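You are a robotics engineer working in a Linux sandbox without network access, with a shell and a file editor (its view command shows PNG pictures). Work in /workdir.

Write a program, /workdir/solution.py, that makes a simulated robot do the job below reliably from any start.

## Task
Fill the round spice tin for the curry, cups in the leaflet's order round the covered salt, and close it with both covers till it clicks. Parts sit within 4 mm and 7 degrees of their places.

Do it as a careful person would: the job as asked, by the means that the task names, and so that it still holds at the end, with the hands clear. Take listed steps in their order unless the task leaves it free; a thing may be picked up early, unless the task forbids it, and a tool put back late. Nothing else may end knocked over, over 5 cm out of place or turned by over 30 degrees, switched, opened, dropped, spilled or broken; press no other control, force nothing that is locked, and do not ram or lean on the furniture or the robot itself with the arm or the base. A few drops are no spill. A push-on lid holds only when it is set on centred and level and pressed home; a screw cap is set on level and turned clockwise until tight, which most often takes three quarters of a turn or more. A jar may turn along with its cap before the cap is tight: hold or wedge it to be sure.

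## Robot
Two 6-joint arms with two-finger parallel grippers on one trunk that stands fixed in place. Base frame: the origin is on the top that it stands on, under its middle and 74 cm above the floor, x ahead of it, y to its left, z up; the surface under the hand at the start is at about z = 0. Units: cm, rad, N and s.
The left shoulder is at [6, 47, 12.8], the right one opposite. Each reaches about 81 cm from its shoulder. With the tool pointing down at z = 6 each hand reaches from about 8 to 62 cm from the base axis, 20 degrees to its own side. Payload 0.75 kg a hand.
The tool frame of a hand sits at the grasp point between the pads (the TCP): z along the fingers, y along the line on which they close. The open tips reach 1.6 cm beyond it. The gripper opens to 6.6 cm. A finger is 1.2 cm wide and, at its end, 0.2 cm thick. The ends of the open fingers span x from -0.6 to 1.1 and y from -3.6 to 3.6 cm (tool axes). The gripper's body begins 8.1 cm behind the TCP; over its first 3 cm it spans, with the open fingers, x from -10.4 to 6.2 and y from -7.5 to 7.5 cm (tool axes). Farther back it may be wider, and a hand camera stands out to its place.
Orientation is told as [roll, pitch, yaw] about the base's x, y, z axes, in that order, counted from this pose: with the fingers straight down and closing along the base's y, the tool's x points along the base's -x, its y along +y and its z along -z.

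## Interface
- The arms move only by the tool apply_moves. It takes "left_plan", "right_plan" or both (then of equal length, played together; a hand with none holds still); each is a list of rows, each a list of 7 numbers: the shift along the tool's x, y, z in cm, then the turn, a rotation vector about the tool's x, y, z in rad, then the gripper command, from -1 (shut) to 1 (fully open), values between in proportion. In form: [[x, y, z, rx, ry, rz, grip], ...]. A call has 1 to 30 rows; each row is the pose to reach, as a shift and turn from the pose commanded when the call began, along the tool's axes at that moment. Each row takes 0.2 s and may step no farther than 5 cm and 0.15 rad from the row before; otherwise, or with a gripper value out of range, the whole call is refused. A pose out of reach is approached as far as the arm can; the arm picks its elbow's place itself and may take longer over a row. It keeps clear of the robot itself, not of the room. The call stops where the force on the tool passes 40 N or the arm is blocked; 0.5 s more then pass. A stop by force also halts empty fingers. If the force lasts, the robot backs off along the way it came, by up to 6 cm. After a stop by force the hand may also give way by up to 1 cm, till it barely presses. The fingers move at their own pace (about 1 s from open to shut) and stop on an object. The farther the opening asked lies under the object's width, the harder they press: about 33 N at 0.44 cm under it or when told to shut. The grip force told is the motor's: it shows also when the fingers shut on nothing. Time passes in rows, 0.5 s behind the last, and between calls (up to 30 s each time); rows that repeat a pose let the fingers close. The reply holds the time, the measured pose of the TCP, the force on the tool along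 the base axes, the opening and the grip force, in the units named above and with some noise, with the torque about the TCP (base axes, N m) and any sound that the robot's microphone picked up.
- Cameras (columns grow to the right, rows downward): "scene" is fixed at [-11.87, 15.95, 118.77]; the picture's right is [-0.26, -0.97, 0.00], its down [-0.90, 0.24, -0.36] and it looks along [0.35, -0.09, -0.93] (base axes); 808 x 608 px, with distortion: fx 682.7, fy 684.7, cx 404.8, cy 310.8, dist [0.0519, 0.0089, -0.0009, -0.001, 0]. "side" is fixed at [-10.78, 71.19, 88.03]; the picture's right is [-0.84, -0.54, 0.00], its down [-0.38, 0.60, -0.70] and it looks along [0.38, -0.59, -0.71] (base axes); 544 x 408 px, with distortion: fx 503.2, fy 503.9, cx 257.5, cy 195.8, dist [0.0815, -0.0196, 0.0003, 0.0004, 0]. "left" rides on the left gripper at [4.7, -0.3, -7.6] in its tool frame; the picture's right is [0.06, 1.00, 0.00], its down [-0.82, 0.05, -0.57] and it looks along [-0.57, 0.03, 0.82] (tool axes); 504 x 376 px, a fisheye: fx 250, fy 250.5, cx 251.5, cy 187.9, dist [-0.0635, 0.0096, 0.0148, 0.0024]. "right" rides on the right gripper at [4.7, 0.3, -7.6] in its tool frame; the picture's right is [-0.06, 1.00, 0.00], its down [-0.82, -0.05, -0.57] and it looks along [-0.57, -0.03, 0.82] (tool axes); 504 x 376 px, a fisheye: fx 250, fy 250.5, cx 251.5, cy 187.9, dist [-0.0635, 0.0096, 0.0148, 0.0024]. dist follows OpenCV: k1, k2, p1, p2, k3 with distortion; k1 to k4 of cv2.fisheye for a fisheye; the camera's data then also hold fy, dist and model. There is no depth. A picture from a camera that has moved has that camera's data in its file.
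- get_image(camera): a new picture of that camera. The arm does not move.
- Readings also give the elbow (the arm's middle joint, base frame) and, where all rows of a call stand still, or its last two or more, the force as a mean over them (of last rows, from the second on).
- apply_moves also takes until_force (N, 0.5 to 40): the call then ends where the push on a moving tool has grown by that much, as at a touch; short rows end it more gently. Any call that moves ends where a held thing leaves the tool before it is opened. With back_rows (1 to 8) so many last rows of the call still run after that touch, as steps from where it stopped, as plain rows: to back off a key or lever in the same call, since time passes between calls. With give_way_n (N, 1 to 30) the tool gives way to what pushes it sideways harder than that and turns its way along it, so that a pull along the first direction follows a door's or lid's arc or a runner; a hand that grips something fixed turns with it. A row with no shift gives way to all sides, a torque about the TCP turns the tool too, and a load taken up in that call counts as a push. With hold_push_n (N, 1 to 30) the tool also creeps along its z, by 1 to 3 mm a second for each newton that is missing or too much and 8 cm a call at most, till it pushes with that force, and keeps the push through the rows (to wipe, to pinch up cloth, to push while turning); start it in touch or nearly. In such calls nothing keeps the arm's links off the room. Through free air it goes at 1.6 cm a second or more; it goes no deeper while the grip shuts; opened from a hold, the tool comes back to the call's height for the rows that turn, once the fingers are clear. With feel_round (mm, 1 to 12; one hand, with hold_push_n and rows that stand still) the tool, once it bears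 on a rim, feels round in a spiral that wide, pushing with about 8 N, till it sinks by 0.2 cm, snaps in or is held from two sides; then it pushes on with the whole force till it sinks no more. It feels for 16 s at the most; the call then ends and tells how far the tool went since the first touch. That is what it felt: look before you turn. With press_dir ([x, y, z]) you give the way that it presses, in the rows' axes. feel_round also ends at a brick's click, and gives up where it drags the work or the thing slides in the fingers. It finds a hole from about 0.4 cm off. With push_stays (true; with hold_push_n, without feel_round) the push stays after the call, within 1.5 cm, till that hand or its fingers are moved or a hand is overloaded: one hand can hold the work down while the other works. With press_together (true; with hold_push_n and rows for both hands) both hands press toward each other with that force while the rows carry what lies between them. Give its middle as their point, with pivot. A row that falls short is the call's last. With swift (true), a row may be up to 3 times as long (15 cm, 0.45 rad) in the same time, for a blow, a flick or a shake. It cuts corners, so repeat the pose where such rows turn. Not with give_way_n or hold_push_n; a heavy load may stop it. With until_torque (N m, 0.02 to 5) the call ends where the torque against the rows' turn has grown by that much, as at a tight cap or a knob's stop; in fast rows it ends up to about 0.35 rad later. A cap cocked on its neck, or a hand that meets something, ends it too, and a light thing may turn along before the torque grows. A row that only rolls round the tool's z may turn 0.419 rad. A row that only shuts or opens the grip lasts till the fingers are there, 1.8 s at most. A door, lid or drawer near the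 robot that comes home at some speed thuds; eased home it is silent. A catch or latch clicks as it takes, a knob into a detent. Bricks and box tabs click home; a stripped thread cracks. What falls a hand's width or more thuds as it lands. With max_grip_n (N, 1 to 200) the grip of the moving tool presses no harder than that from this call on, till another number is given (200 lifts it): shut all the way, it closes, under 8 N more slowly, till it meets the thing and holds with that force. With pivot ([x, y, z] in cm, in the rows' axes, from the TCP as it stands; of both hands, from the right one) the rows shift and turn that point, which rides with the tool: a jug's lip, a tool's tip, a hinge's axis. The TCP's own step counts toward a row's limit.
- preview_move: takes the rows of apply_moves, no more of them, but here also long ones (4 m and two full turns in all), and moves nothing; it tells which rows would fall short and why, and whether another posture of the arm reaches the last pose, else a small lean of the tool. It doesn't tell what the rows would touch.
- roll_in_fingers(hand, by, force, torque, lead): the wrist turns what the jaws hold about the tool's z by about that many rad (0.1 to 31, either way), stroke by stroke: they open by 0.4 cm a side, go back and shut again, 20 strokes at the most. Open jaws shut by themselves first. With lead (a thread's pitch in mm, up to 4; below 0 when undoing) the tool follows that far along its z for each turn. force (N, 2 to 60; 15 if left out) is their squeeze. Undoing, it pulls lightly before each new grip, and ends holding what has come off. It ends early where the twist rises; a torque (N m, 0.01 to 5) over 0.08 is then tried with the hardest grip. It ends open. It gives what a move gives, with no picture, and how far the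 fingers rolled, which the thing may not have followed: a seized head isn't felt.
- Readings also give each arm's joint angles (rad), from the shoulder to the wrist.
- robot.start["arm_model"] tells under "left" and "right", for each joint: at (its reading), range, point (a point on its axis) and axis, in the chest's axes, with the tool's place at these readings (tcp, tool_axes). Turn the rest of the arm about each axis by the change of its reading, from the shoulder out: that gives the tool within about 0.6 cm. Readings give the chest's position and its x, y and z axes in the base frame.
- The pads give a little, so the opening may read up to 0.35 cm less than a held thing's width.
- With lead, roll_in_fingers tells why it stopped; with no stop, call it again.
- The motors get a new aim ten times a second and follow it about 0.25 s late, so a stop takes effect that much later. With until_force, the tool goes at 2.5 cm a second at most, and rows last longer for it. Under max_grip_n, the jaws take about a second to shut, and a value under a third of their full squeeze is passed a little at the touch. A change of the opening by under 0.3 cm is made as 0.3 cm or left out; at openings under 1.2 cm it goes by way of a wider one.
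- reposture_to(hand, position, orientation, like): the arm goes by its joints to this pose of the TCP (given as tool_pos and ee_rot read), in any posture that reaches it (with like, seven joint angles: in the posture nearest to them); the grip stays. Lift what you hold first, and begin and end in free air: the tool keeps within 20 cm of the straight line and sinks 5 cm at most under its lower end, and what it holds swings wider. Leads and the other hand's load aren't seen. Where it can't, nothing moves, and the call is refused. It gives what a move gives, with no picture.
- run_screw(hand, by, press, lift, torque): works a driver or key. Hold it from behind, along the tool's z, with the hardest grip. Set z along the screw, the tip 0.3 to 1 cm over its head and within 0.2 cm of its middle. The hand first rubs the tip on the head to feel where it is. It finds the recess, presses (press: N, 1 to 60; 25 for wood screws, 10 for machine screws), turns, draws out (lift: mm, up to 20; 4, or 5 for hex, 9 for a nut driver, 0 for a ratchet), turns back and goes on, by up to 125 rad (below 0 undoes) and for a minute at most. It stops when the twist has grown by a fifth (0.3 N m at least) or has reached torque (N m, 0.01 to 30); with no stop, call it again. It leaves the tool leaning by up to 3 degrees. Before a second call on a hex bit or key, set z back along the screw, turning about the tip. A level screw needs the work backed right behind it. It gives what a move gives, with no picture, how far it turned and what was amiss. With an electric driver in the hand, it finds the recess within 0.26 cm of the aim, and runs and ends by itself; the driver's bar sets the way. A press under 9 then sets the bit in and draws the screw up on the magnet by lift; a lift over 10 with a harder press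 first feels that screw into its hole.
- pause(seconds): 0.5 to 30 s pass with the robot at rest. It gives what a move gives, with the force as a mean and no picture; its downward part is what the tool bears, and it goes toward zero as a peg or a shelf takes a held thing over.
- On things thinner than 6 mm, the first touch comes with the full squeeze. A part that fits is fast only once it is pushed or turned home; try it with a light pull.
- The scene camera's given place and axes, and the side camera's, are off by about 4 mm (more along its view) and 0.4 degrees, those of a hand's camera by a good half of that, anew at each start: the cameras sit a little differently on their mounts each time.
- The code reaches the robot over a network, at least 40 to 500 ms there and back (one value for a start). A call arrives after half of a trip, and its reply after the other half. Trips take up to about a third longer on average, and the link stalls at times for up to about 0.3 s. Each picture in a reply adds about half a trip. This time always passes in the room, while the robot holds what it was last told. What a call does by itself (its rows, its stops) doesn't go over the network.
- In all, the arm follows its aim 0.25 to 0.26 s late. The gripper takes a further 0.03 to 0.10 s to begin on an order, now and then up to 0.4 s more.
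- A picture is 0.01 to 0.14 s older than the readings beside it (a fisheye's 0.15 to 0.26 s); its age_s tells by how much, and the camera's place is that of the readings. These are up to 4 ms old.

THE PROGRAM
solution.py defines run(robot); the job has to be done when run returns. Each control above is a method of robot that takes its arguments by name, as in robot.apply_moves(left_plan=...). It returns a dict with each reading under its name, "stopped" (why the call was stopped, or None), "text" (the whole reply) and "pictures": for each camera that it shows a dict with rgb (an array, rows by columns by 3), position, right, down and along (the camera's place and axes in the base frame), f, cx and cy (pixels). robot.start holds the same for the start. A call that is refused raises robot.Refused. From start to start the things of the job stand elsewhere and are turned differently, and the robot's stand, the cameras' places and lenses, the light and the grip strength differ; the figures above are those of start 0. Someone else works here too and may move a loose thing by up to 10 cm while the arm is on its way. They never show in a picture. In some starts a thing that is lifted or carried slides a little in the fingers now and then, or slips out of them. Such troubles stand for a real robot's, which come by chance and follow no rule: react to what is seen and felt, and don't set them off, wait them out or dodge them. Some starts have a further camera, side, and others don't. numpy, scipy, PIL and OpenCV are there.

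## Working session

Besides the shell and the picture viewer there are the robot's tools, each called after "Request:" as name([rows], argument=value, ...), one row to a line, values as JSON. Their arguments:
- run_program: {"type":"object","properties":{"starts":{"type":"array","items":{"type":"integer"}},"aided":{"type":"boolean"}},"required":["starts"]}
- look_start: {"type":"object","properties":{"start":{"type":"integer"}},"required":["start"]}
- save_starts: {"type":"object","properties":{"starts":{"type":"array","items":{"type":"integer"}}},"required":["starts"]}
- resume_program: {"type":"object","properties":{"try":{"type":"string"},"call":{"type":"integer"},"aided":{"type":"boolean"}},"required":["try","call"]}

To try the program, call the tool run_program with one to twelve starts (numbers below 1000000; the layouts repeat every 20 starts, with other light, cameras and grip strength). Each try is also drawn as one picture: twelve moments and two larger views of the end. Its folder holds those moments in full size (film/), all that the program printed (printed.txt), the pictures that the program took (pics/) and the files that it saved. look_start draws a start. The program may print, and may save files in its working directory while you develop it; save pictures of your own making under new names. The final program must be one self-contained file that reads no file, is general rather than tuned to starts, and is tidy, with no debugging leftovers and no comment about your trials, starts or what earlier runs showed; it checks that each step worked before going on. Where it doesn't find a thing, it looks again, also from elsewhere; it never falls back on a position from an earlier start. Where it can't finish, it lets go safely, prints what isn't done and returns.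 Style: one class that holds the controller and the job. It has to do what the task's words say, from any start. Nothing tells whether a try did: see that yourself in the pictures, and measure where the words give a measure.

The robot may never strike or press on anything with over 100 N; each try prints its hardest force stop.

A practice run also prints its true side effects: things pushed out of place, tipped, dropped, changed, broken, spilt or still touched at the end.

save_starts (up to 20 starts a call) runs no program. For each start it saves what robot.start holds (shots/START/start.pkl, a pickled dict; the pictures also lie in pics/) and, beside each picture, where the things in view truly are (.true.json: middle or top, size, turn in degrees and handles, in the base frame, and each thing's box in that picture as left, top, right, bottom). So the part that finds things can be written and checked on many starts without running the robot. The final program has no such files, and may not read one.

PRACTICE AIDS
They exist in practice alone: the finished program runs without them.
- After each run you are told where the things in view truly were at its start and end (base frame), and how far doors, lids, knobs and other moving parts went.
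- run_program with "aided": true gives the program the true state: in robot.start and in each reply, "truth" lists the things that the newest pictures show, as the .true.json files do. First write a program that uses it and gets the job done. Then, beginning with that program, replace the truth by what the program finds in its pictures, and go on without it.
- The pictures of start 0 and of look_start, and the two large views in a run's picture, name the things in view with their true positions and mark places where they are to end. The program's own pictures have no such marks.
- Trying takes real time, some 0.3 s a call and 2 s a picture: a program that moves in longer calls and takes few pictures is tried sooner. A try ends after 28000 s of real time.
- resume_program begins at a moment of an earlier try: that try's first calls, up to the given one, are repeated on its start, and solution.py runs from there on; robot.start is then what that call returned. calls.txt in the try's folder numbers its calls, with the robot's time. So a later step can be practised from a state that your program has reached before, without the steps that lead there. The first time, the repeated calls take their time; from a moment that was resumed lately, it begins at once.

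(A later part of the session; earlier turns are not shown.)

View /workdir/tmp/m0.png

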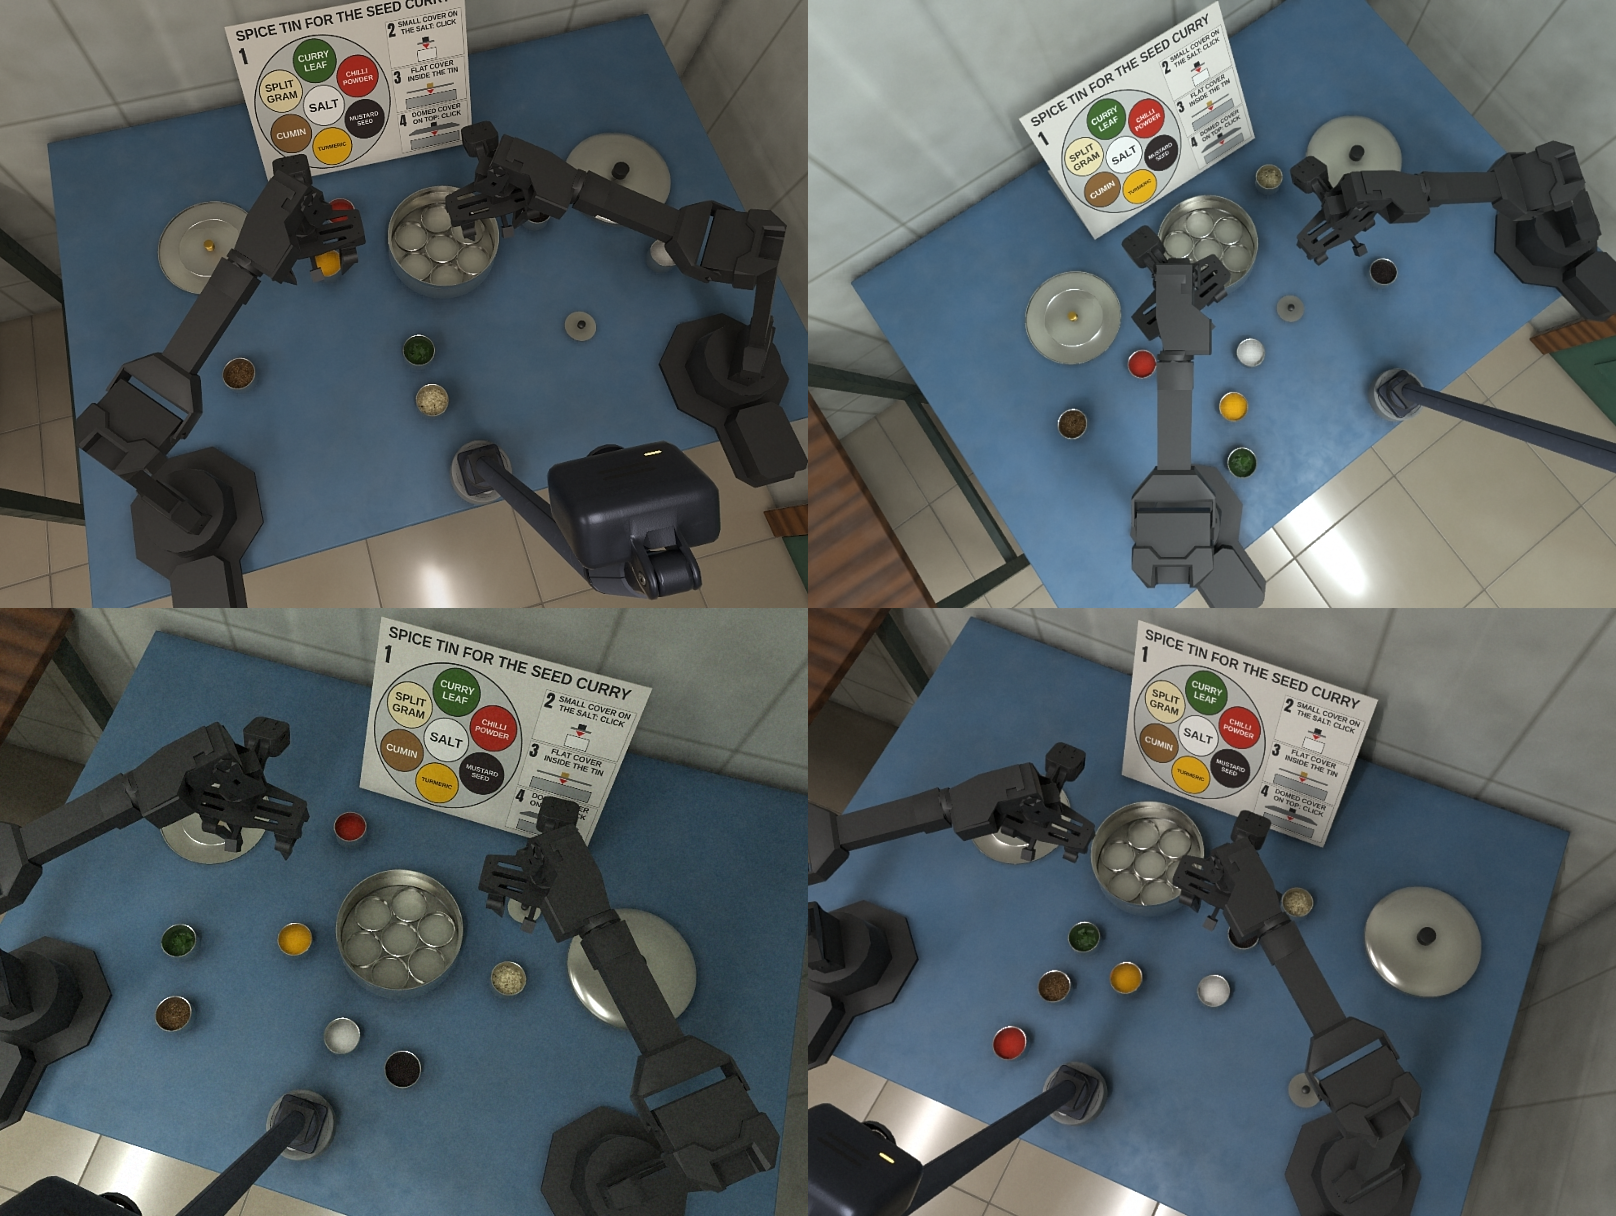

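View /workdir/tmp/m1.png

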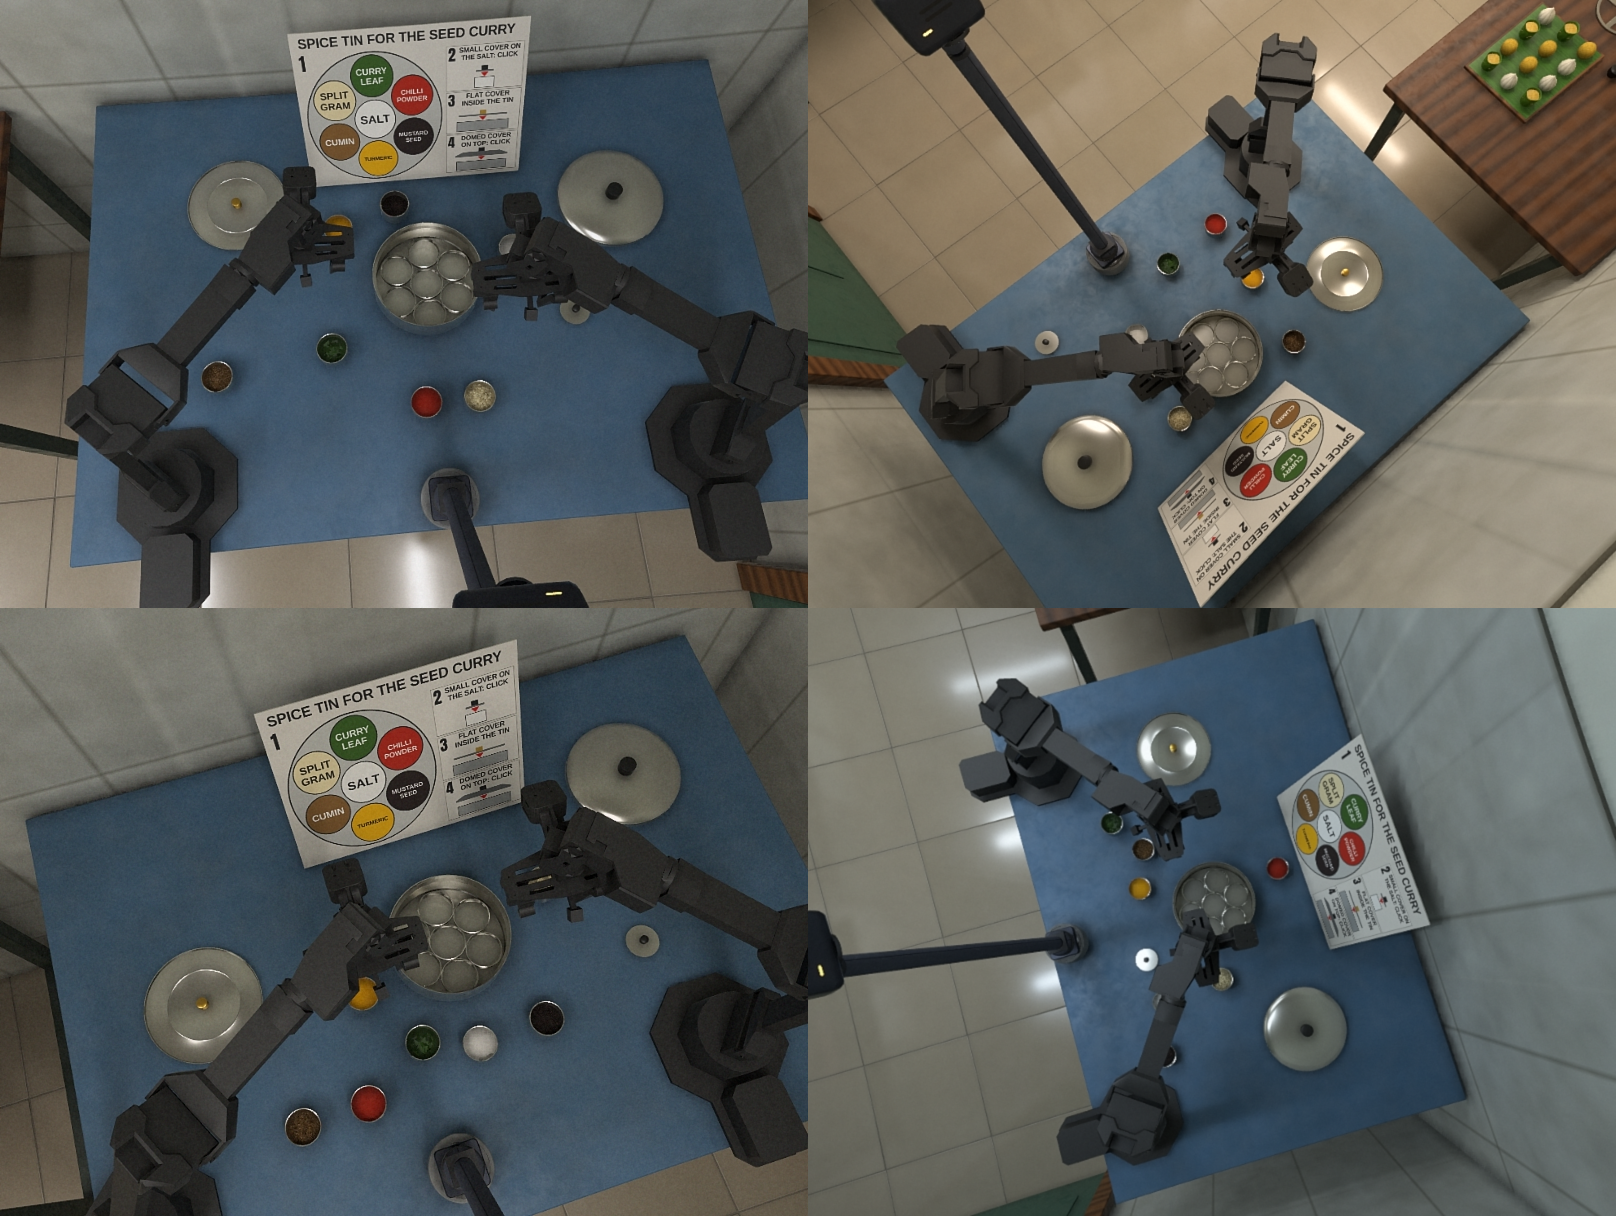

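View /workdir/tmp/m2.png

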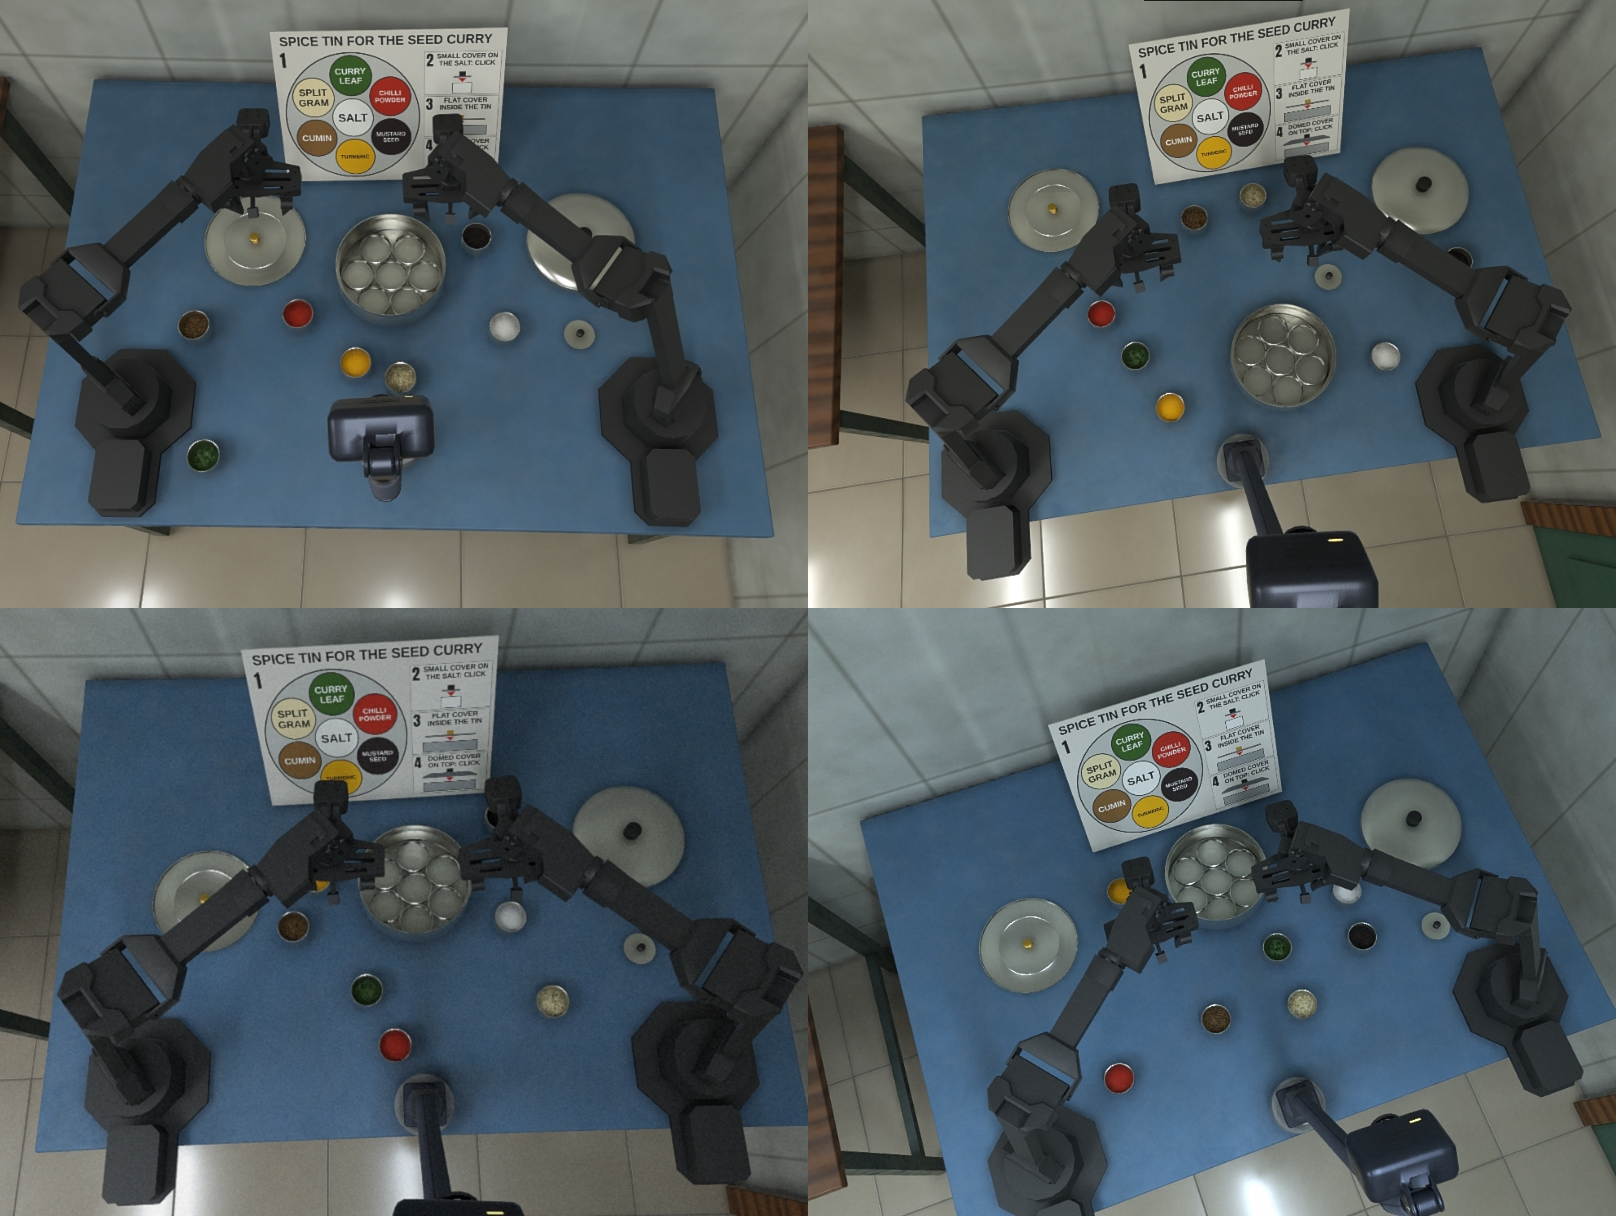

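View /workdir/tmp/m3.png

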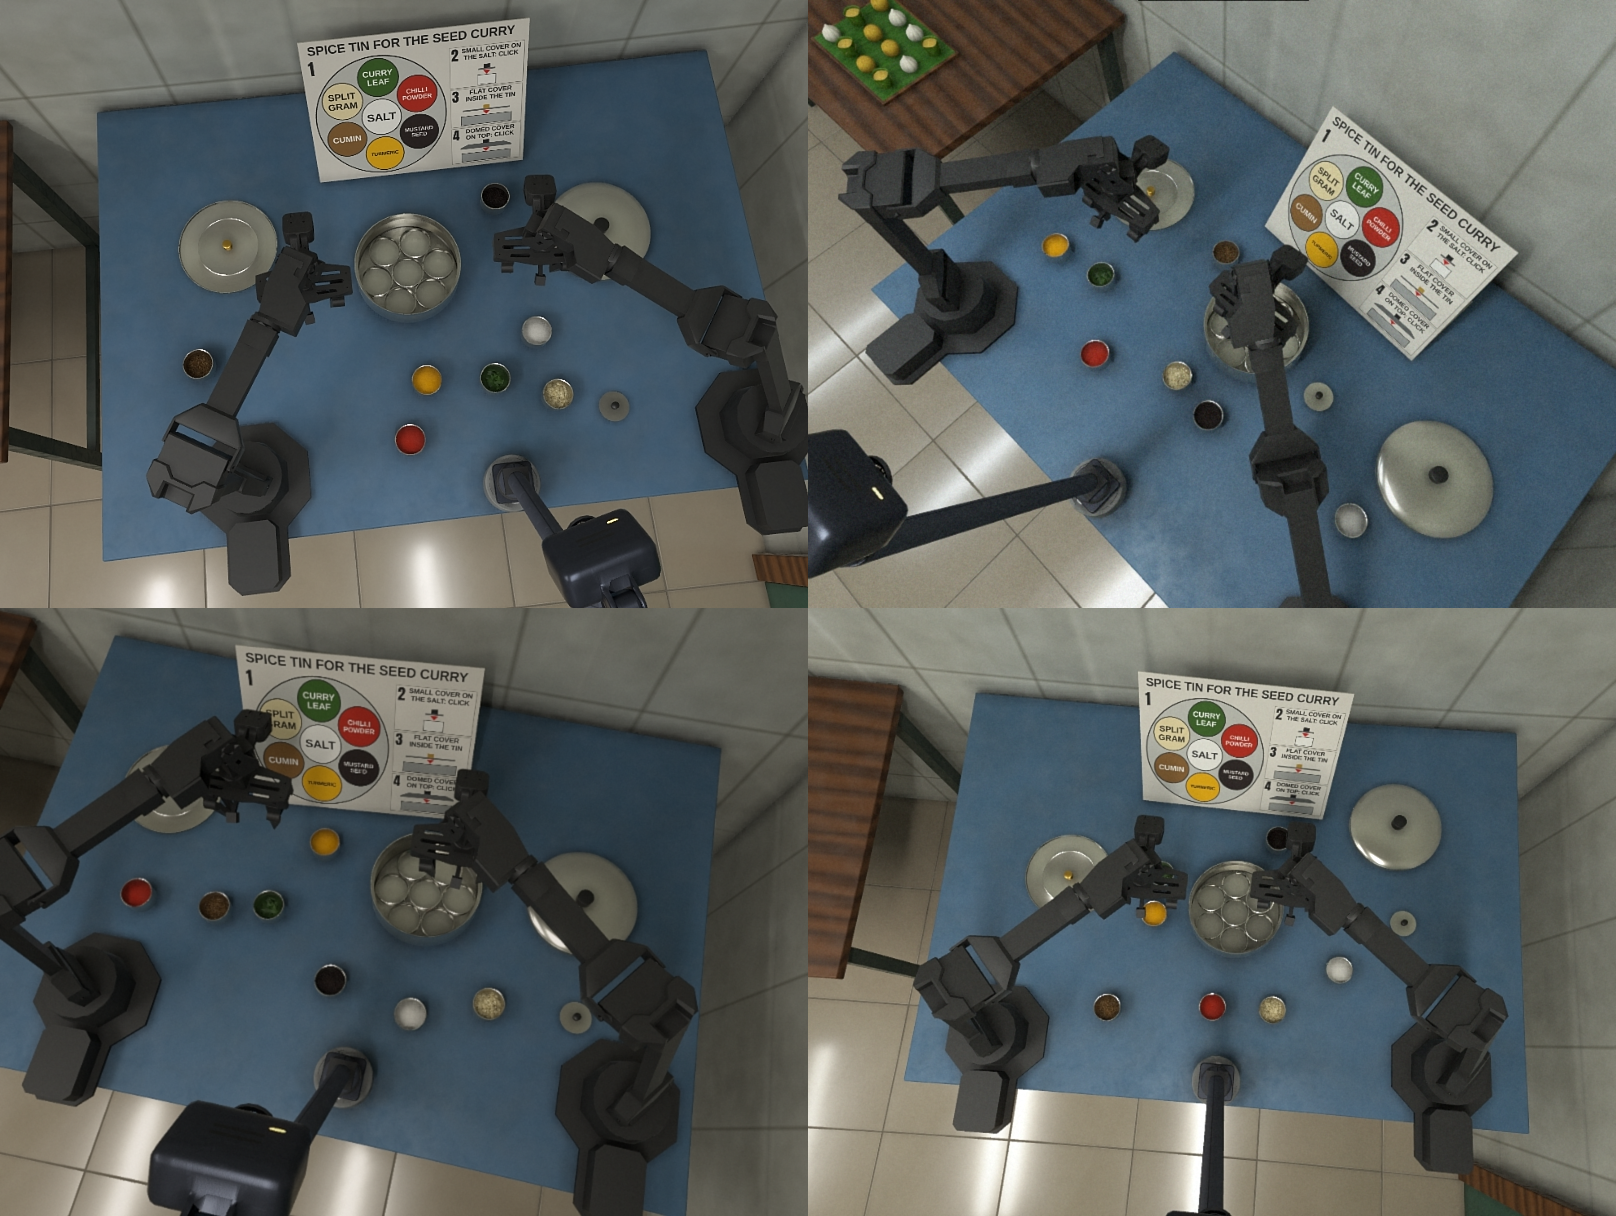

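View /workdir/tmp/m4.png

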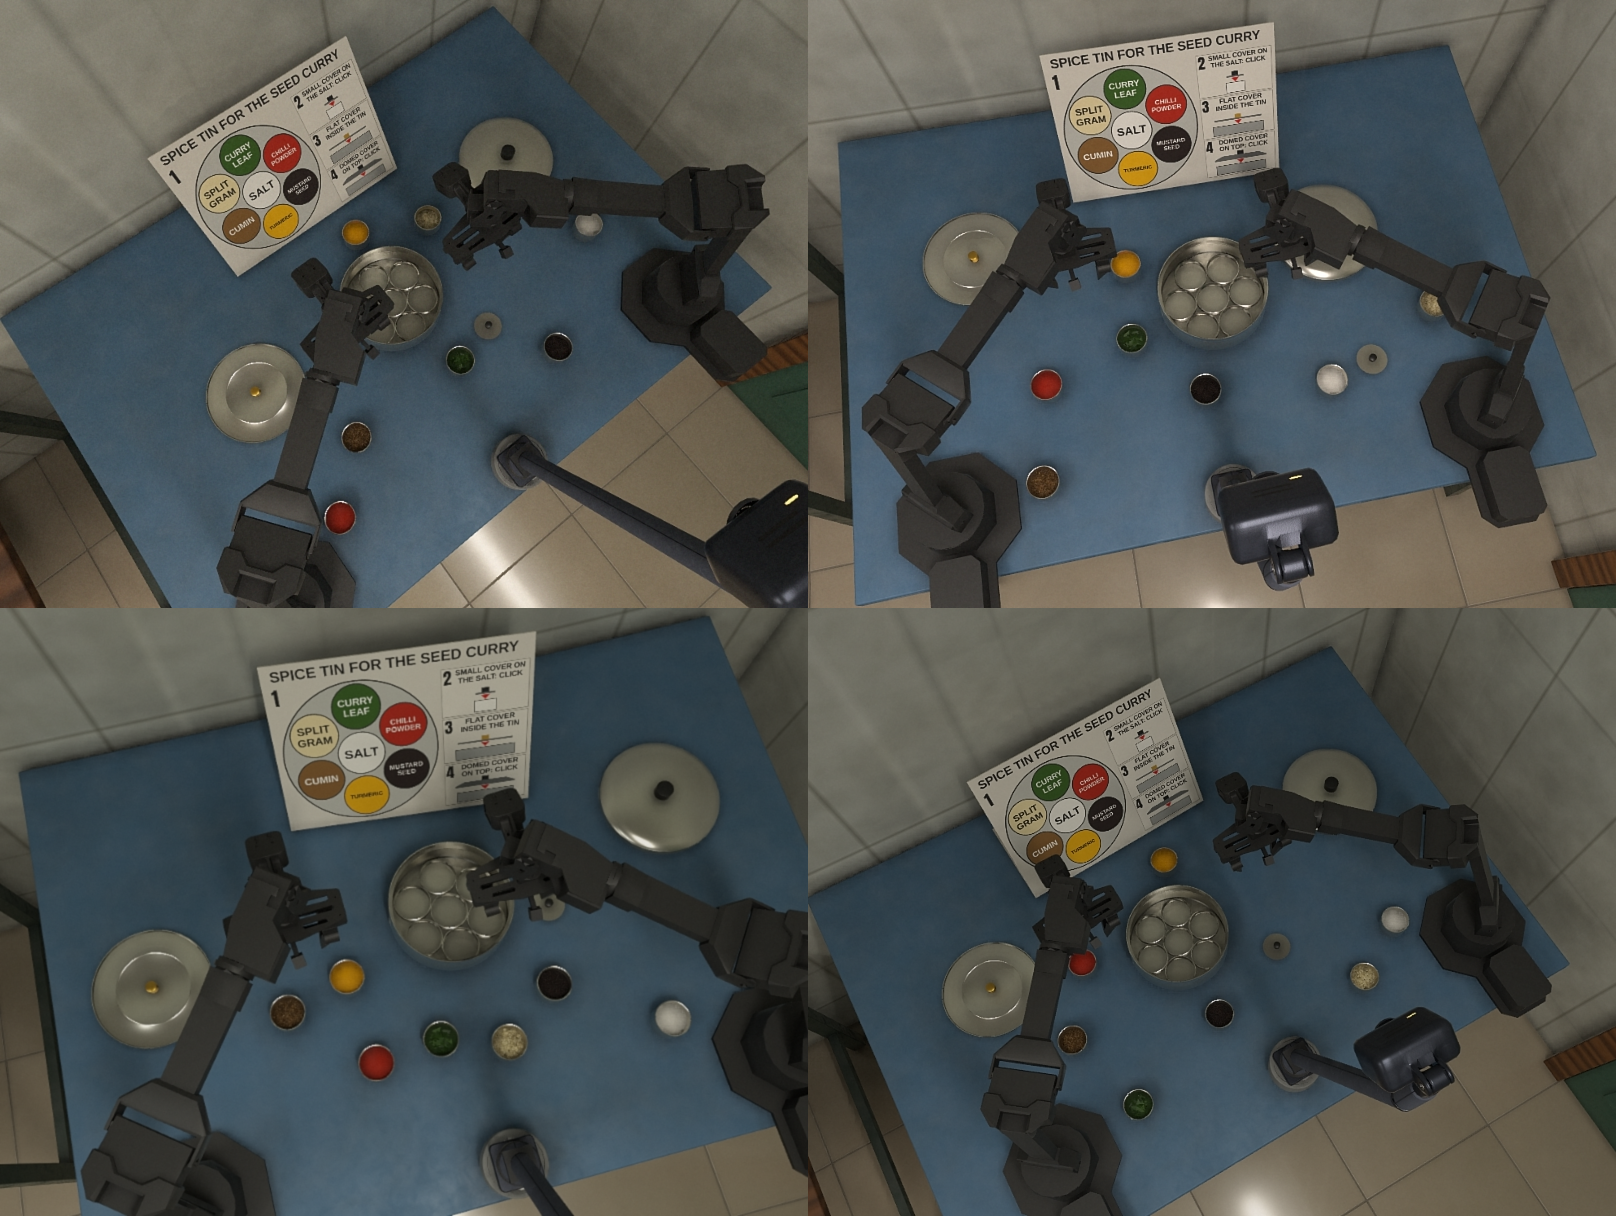

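```bash
cd /workdir; cat > solution.py <<'E'
import numpy as np, pickle, time
from scipy.spatial.transform import Rotation as Rot
R0=np.diag([-1.,1.,-1.])
def rpy(r): return Rot.from_euler('xyz',r).as_matrix()@R0
class C:
    def __init__(s,robot):
        s.r=robot; s.last=robot.start; s.log=[]
        s.cmd={h:(np.array(s.last[h+'_tool_pos']),rpy(s.last[h+'_ee_rot'])) for h in('left','right')}
        s.grip={'left':1,'right':1}
    def move(s,h,p,R,grip=None,step=3.0,hold=2,**kw):
        p=np.array(p,float)
        if grip is not None: s.grip[h]=grip
        p0,Ra=s.cmd[h]
        d=Ra.T@(p-p0); w=Rot.from_matrix(Ra.T@R).as_rotvec()
        n=int(max(1,np.ceil(np.linalg.norm(d)/step),np.ceil(np.linalg.norm(w)/0.14)))
        rows=[[*(d*k/n),*(w*k/n),s.grip[h]] for k in range(1,n+1)]
        rows+= [rows[-1]]*hold
        t=time.time()
        s.last=s.r.apply_moves(**{h+'_plan':[[float(x) for x in r] for r in rows]},**kw)
        s.cmd[h]=(p,R)
        print('move',h,p.round(2),'->',s.last[h+'_tool_pos'],s.last[h+'_ee_rot'],s.last[h+'_contact_force'],s.last['stopped'],list(s.last.get('pictures',{})),'t',s.last['time_s'],round(time.time()-t,2))
        return s.last
    def pic(s,cam,tag):
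        t=time.time()
        r=s.r.get_image(camera=cam)
        s.log.append((tag,cam,r,s.last))
        print('pic',tag,round(time.time()-t,2))
        return r
def run(robot):
    c=C(robot)
    print([a for a in dir(robot) if not a.startswith('_')])
    T={t['name']:t for t in robot.start['truth']} if isinstance(robot.start['truth'],list) else robot.start['truth']
    r=c.move('left',[25,50,25],rpy([0,0,0]))
    print(r['text']); print(r.keys())
    r=c.move('right',[25,-50,25],rpy([0,0,0]))
    r=c.pic('scene','s'); print(r['text']); print(r.keys())
    tin=np.array(T['round spice tin']['centre'])
    for z in (25,16,10):
        c.move('right',[tin[0]-6,tin[1],z],rpy([0,0,0])); c.pic('right',f'tin{z}')
    c.move('right',[tin[0],tin[1],10],rpy([0,0,0])); c.pic('right','tinc')
    c.move('right',[tin[0],tin[1],12],rpy([0,0.55,0])); c.pic('right','tintilt')
    for n,z in (('salt cover',6),('salt cup',8),('domed cover',10),('mustard seed cup',8)):
        p=np.array(T[n]['centre'])
        c.move('right',[p[0],p[1],16],rpy([0,0,0])); c.pic('right',n+' hi')
        c.move('right',[p[0],p[1],z],rpy([0,0,0])); c.pic('right',n)
        c.move('right',[p[0],p[1],16],rpy([0,0,0]))
    p=np.array(T['flat inner cover']['centre'])
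    c.move('left',[p[0]-5,p[1],16],rpy([0,0,0])); c.pic('left','flat hi')
    c.move('left',[p[0],p[1],6],rpy([0,0,0])); c.pic('left','flat')
    c.pic('side','side')
    print(robot.preview_move(left_plan=[[0,-60,0,0,0,0,1]])['text'])
    pickle.dump(c.log,open('log.pkl','wb'))
E
```

```text
(no output)
```

Request:
run_program(starts=[0], aided=true)

```text
start 0: the program ran to its end; ended at 54 s after 39 calls; force stops 1, the hardest at 54 N; side effects: none; picture: runs/002_start0/film.png
truly, at the start (base frame, cm): round spice tin middle [42.2, -5.5, 3.3], turned -98.0 degrees; salt cup middle [29.4, -45.0, 1.7], turned -91.0 degrees; turmeric cup middle [43.7, 16.4, 1.7], turned 50.0 degrees; mustard seed cup middle [44.1, -24.8, 1.7], turned 138.0 degrees; chilli powder cup middle [53.6, 11.6, 1.7], turned -23.0 degrees; curry leaf cup middle [22.9, 4.4, 1.7], turned 158.0 degrees; split gram cup middle [13.7, 4.6, 1.7], turned -75.0 degrees; cumin cup middle [26.9, 35.9, 1.7], turned 81.0 degrees; flat inner cover middle [54.1, 37.2, 0.9], turned 85.0 degrees; salt cover middle [20.5, -25.7, 1.0], turned 158.0 degrees; domed cover middle [48.0, -43.3, 2.1], turned -165.0 degrees; leaflet middle [73.7, 2.5, 13.3], turned -91.0 degrees
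truly, at the end (base frame, cm): round spice tin middle [42.0, -5.6, 3.3], turned -98.0 degrees; salt cup middle [29.4, -45.0, 1.7], turned -91.0 degrees; turmeric cup middle [43.7, 16.4, 1.7], turned 50.0 degrees; mustard seed cup middle [44.1, -24.8, 1.7], turned 138.0 degrees; chilli powder cup middle [53.6, 11.6, 1.7], turned -23.0 degrees; curry leaf cup middle [22.9, 4.4, 1.7], turned 158.0 degrees; split gram cup middle [13.7, 4.6, 1.7], turned -75.0 degrees; cumin cup middle [26.9, 35.9, 1.7], turned 81.0 degrees; flat inner cover middle [54.1, 37.2, 0.9], turned 85.0 degrees; salt cover middle [20.5, -25.7, 1.0], turned 158.0 degrees; domed cover middle [48.0, -43.3, 2.1], turned -165.0 degrees; leaflet middle [73.7, 2.5, 13.3], turned -91.0 degrees
-5.41, 9.68] [-0.01, 0.007, 0.0] [4.5, 6.3, 1.6] None [] t 16.1 0.87
pic tin10 0.87
move right [42.2 -5.5 10. ] -> [41.89, -5.38, 10.51] [0.006, -0.005, -0.002] [-7.5, -8.7, -2.8] None [] t 18.0 0.8
pic tinc 0.82
move right [42.2 -5.5 12. ] -> [42.08, -5.41, 11.08] [0.002, 0.209, 0.002] [-5.2, -4.1, -0.8] None [] t 19.5 0.66
pic tintilt 1.44
move right [ 20.5 -25.7  16. ] -> [20.73, -25.79, 7.56] [-0.004, -0.335, -0.006] [2.1, 4.4, -0.4] None [] t 23.2 1.72
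pic salt cover hi 0.84
move right [ 20.5 -25.7   6. ] -> [22.91, -25.02, 1.87] [0.023, -0.356, 0.007] [2.1, -0.4, 7.0] stopped in row 5 (right hand): the force on the tool passed its limit at 54 N (the readings are from after the stop); the commanded pose is now the measured one [] t 25.2 0.87
pic salt cover 1.16
move right [ 20.5 -25.7  16. ] -> [19.19, -25.65, 10.71] [0.009, -0.347, 0.002] [0.6, 0.4, -4.9] None [] t 27.5 0.97
move right [ 29.4 -45.   16. ] -> [27.41, -44.76, 13.38] [0.037, -0.342, -0.002] [-4.3, 0.6, -1.3] None [] t 30.3 1.35
pic salt cup hi 1.24
move right [ 29.4 -45.    8. ] -> [30.67, -44.35, 6.41] [0.038, -0.354, -0.004] [-1.0, -1.2, 3.3] None [] t 32.3 0.85
pic salt cup 0.77
move right [ 29.4 -45.   16. ] -> [27.76, -44.51, 13.2] [0.035, -0.33, -0.002] [2.9, -1.0, -4.6] None [] t 34.4 0.85
move right [ 48.  -43.3  16. ] -> [44.96, -42.79, 19.97] [0.037, -0.344, -0.002] [-5.5, 0.2, -3.0] None [] t 37.0 1.18
pic domed cover hi 1.11
move right [ 48.  -43.3  10. ] -> [47.31, -42.48, 14.94] [0.037, -0.349, 0.001] [-0.6, 0.4, 2.6] None [] t 38.9 0.76
pic domed cover 0.77
move right [ 48.  -43.3  16. ] -> [45.6, -42.62, 18.92] [0.033, -0.316, -0.002] [0.6, -0.5, -3.8] None [] t 40.8 0.8
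move right [ 44.1 -24.8  16. ] -> [41.31, -24.6, 19.21] [0.032, -0.344, 0.0] [-4.8, -4.5, -2.7] None [] t 43.3 1.28
pic mustard seed cup hi 1.09
move right [ 44.1 -24.8   8. ] -> [44.29, -24.06, 12.25] [0.035, -0.349, 0.003] [0.1, 0.5, 3.1] None [] t 45.4 0.87
pic mustard seed cup 0.79
move right [ 44.1 -24.8  16. ] -> [41.66, -24.63, 17.96] [0.01, -0.321, 0.002] [0.5, 0.2, -4.2] None [] t 47.5 0.84
move left [49.1 37.2 16. ] -> [49.16, 37.61, 15.49] [-0.011, 0.01, 0.006] [-7.8, 1.7, -2.6] None [] t 50.6 1.44
pic flat hi 1.17
move left [54.1 37.2  6. ] -> [53.69, 37.28, 5.42] [-0.009, 0.021, 0.004] [-7.9, 2.0, 0.5] None [] t 53.0 0.96
pic flat 0.64
pic side 0.63
left hand would fall short: row 1 (row 1: the arm is stretched; short by 34.8 cm and 0.0 rad; no clear posture reaches the last pose from here)
```

```bash
cd /workdir; ls runs/002_start0 runs/002_start0/*/ | head -70; head -c 5000 runs/002_start0/printed.txt; cat runs/002_start0/calls.txt | head -20
```

```text
runs/002_start0:
calls.txt
film
film.png
log.pkl
pics
printed.txt
solution.py

runs/002_start0/film/:
00_0s.png
01_7s.png
02_7s.png
03_14s.png
04_19s.png
05_25s.png
06_25s.png
07_30s.png
08_37s.png
09_43s.png
10_51s.png
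11_54s.png

runs/002_start0/pics/:
000_left.json
000_left.png
000_right.json
000_right.png
000_scene.json
000_scene.png
000_side.json
000_side.png
004_scene.json
004_scene.png
006_right.json
006_right.png
009_right.json
009_right.png
011_right.json
011_right.png
013_right.json
013_right.png
016_right.json
016_right.png
018_right.json
018_right.png
021_right.json
021_right.png
025_right.json
025_right.png
027_right.json
027_right.png
031_right.json
031_right.png
033_right.json
033_right.png
037_right.json
037_right.png
039_right.json
039_right.png
043_left.json
043_left.png
045_left.json
045_left.png
046_side.json
046_side.png
['Refused', 'start']
move left [25. 50. 25.] -> [25.08, 50.14, 24.55] [-0.012, 0.009, 0.002] [3.9, -0.4, 3.2] None [] t 3.3 1.61
time_s: 3.3
left_tool_pos: [25.08, 50.14, 24.55]
left_ee_rot: [-0.012, 0.009, 0.002]
left_contact_force: [3.9, -0.4, 3.2]
left_mean force: [4.17, 0.15, 3.57]
left_ft_torque: [0.03, 0.17, 0.0]
left_opening: 6.6
left_grasp_force: 0.0
left_joint angles: [-0.173, -0.541, 0.0, 2.012, 0.01, 1.681, -0.171]
left_elbow: [-4.19, 45.2, 41.6]
right_tool_pos: [33.8, -10.52, 22.47]
right_ee_rot: [-0.013, 0.01, 0.002]
right_contact_force: [-3.1, -3.9, -3.3]
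right_mean force: [-2.75, -4.23, -3.04]
right_ft_torque: [0.15, -0.06, 0.02]
right_opening: 6.6
right_grasp_force: 0.0
right_joint angles: [0.92, 0.372, 0.0, 1.07, 0.002, 1.716, 0.916]
right_elbow: [16.0, -33.89, 38.59]
left joints allow a turn about the tool's z of: [2.793, -3.142]
chest position: [-0.01, 0.01, 12.79]
chest axes: [[1.0, 0.0, 0.0], [0.0, 1.0, 0.0], [0.0, 0.0, 1.0]]
dict_keys(['stopped', 'text', 'time_s', 'left_tool_pos', 'left_ee_rot', 'left_contact_force', 'left_mean force', 'left_ft_torque', 'left_opening', 'left_grasp_force', 'left_joint angles', 'left_elbow', 'right_tool_pos', 'right_ee_rot', 'right_contact_force', 'right_mean force', 'right_ft_torque', 'right_opening', 'right_grasp_force', 'right_joint angles', 'right_elbow', "left joints allow a turn about the tool's z of", 'chest position', 'chest axes', 'truth', 'pictures'])
move right [ 25. -50.  25.] -> [25.16, -50.08, 24.7] [0.016, 0.002, -0.004] [3.5, 1.0, 1.4] None [] t 7.2 1.8
pic s 1.46
taken
dict_keys(['stopped', 'text', 'taken', 'truth', 'pictures'])
move right [36.2 -5.5 25. ] -> [36.08, -5.63, 25.56] [0.012, -0.007, -0.002] [-3.1, -4.3, -1.6] None [] t 12.1 2.2
pic tin25 0.94
move right [36.2 -5.5 16. ] -> [36.22, -5.38, 14.78] [-0.021, 0.016, 0.002] [6.6, 9.8, 2.5] None [] t 14.2 0.9
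pic tin16 1.37
move right [36.2 -5.5 10. ] -> [36.11, -5.41, 9.68] [-0.01, 0.007, 0.0] [4.5, 6.3, 1.6] None [] t 16.1 0.87
pic tin10 0.87
move right [42.2 -5.5 10. ] -> [41.89, -5.38, 10.51] [0.006, -0.005, -0.002] [-7.5, -8.7, -2.8] None [] t 18.0 0.8
pic tinc 0.82
move right [42.2 -5.5 12. ] -> [42.08, -5.41, 11.08] [0.002, 0.209, 0.002] [-5.2, -4.1, -0.8] None [] t 19.5 0.66
pic tintilt 1.44
move right [ 20.5 -25.7  16. ] -> [20.73, -25.79, 7.56] [-0.004, -0.335, -0.006] [2.1, 4.4, -0.4] None [] t 23.2 1.72
pic salt cover hi 0.84
move right [ 20.5 -25.7   6. ] -> [22.91, -25.02, 1.87] [0.023, -0.356, 0.007] [2.1, -0.4, 7.0] stopped in row 5 (right hand): the force on the tool passed its limit at 54 N (the readings are from after the stop); the commanded pose is now the measured one [] t 25.2 0.87
pic salt cover 1.16
move right [ 20.5 -25.7  16. ] -> [19.19, -25.65, 10.71] [0.009, -0.347, 0.002] [0.6, 0.4, -4.9] None [] t 27.5 0.97
move right [ 29.4 -45.   16. ] -> [27.41, -44.76, 13.38] [0.037, -0.342, -0.002] [-4.3, 0.6, -1.3] None [] t 30.3 1.35
pic salt cup hi 1.24
move right [ 29.4 -45.    8. ] -> [30.67, -44.35, 6.41] [0.038, -0.354, -0.004] [-1.0, -1.2, 3.3] None [] t 32.3 0.85
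pic salt cup 0.77
move right [ 29.4 -45.   16. ] -> [27.76, -44.51, 13.2] [0.035, -0.33, -0.002] [2.9, -1.0, -4.6] None [] t 34.4 0.85
move right [ 48.  -43.3  16. ] -> [44.96, -42.79, 19.97] [0.037, -0.344, -0.002] [-5.5, 0.2, -3.0] None [] t 37.0 1.18
pic domed cover hi 1.11
move right [ 48.  -43.3  10. ] -> [47.31, -42.48, 14.94] [0.037, -0.349, 0.001] [-0.6, 0.4, 2.6] None [] t 38.9 0.76
pic domed cover 0.77
move right [ 48.  -43.3  16. ] -> [45.6, -42.62, 18.92] [0.033, -0.316, -0.002] [0.6, -0.5, -3.8] None [] t 40.8 0.8
move right [ 44.1 -24.8  16. ] -> [41.31, -24.6, 19.21] [0.032, -0.344, 0.0] [-4.8, -4.5, -2.7] None [] t 43.3 1.28
pic mustard seed cup hi 1.09
move right [ 44.1 -24.8   8. ] -> [44.29, -24.06, 12.25] [0.035, -0.349, 0.003] [0.1, 0.5, 3.1] None [] t 45.4 0.87
pic mustard seed cup 0.79
move right [ 44.1 -24.8  16. ] -> [41.66, -24.63, 17.96] [0.01, -0.321, 0.002] [0.5, 0.2, -4.2] None [] t 47.5 0.84
move left [49.1 37.2 16. ] -> [49.16, 37.61, 15.49] [-0.011, 0.01, 0.006] [-7.8, 1.7, -2.6] None [] t 50.6 1.44
pic flat hi 1.17
move left [54.1 37.2  6. ] -> [53.69, 37.28, 5.42] [-0.009, 0.021, 0.004] [-7.9, 2.0, 0.5] None [] t 53.0 0.96
pic flat 0.64
pic side 0.63
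left hand would fall short: row 1 (row 1: the arm is stretched; short by 34.8 cm and 0.0 rad; no clear posture reaches the last pose from here)
1 3.3 s apply_moves
2 7.2 s apply_moves
3 7.5 s get_image
4 12.1 s apply_moves
5 12.3 s get_image
6 14.2 s apply_moves
7 14.4 s get_image
8 16.1 s apply_moves
9 16.4 s get_image
10 18.0 s apply_moves
11 18.2 s get_image
12 19.5 s apply_moves
13 19.7 s get_image
14 23.2 s apply_moves
15 23.5 s get_image
16 25.2 s apply_moves
17 25.5 s get_image
18 27.5 s apply_moves
19 30.3 s apply_moves
20 30.5 s get_image
```

```bash
cd /workdir; cat > tmp/mo.py <<'E'
import cv2, numpy as np, sys
out=sys.argv[1]; cols=int(sys.argv[2]); sc=float(sys.argv[3]); fs=sys.argv[4:]
ims=[cv2.imread(f) for f in fs]
h,w=ims[0].shape[:2]
ims=[cv2.resize(i,(int(w*sc),int(h*sc)),interpolation=cv2.INTER_CUBIC if sc>1 else cv2.INTER_AREA) for i in ims]
for i,f in zip(ims,fs): cv2.putText(i,f.split('/')[-1][:-4],(3,14),0,0.5,(0,255,255),1)
while len(ims)%cols: ims.append(np.zeros_like(ims[0]))
cv2.imwrite(out,np.vstack([np.hstack(ims[k:k+cols]) for k in range(0,len(ims),cols)]))
E
P=runs/002_start0/pics; python3 tmp/mo.py tmp/a.png 2 1.6 $P/006_right.png $P/009_right.png $P/011_right.png $P/013_right.png;  python3 tmp/mo.py tmp/b.png 3 1.1 $P/018_right.png $P/021_right.png $P/027_right.png $P/033_right.png $P/043_left.png $P/045_left.png
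```

```text
(no output)
```

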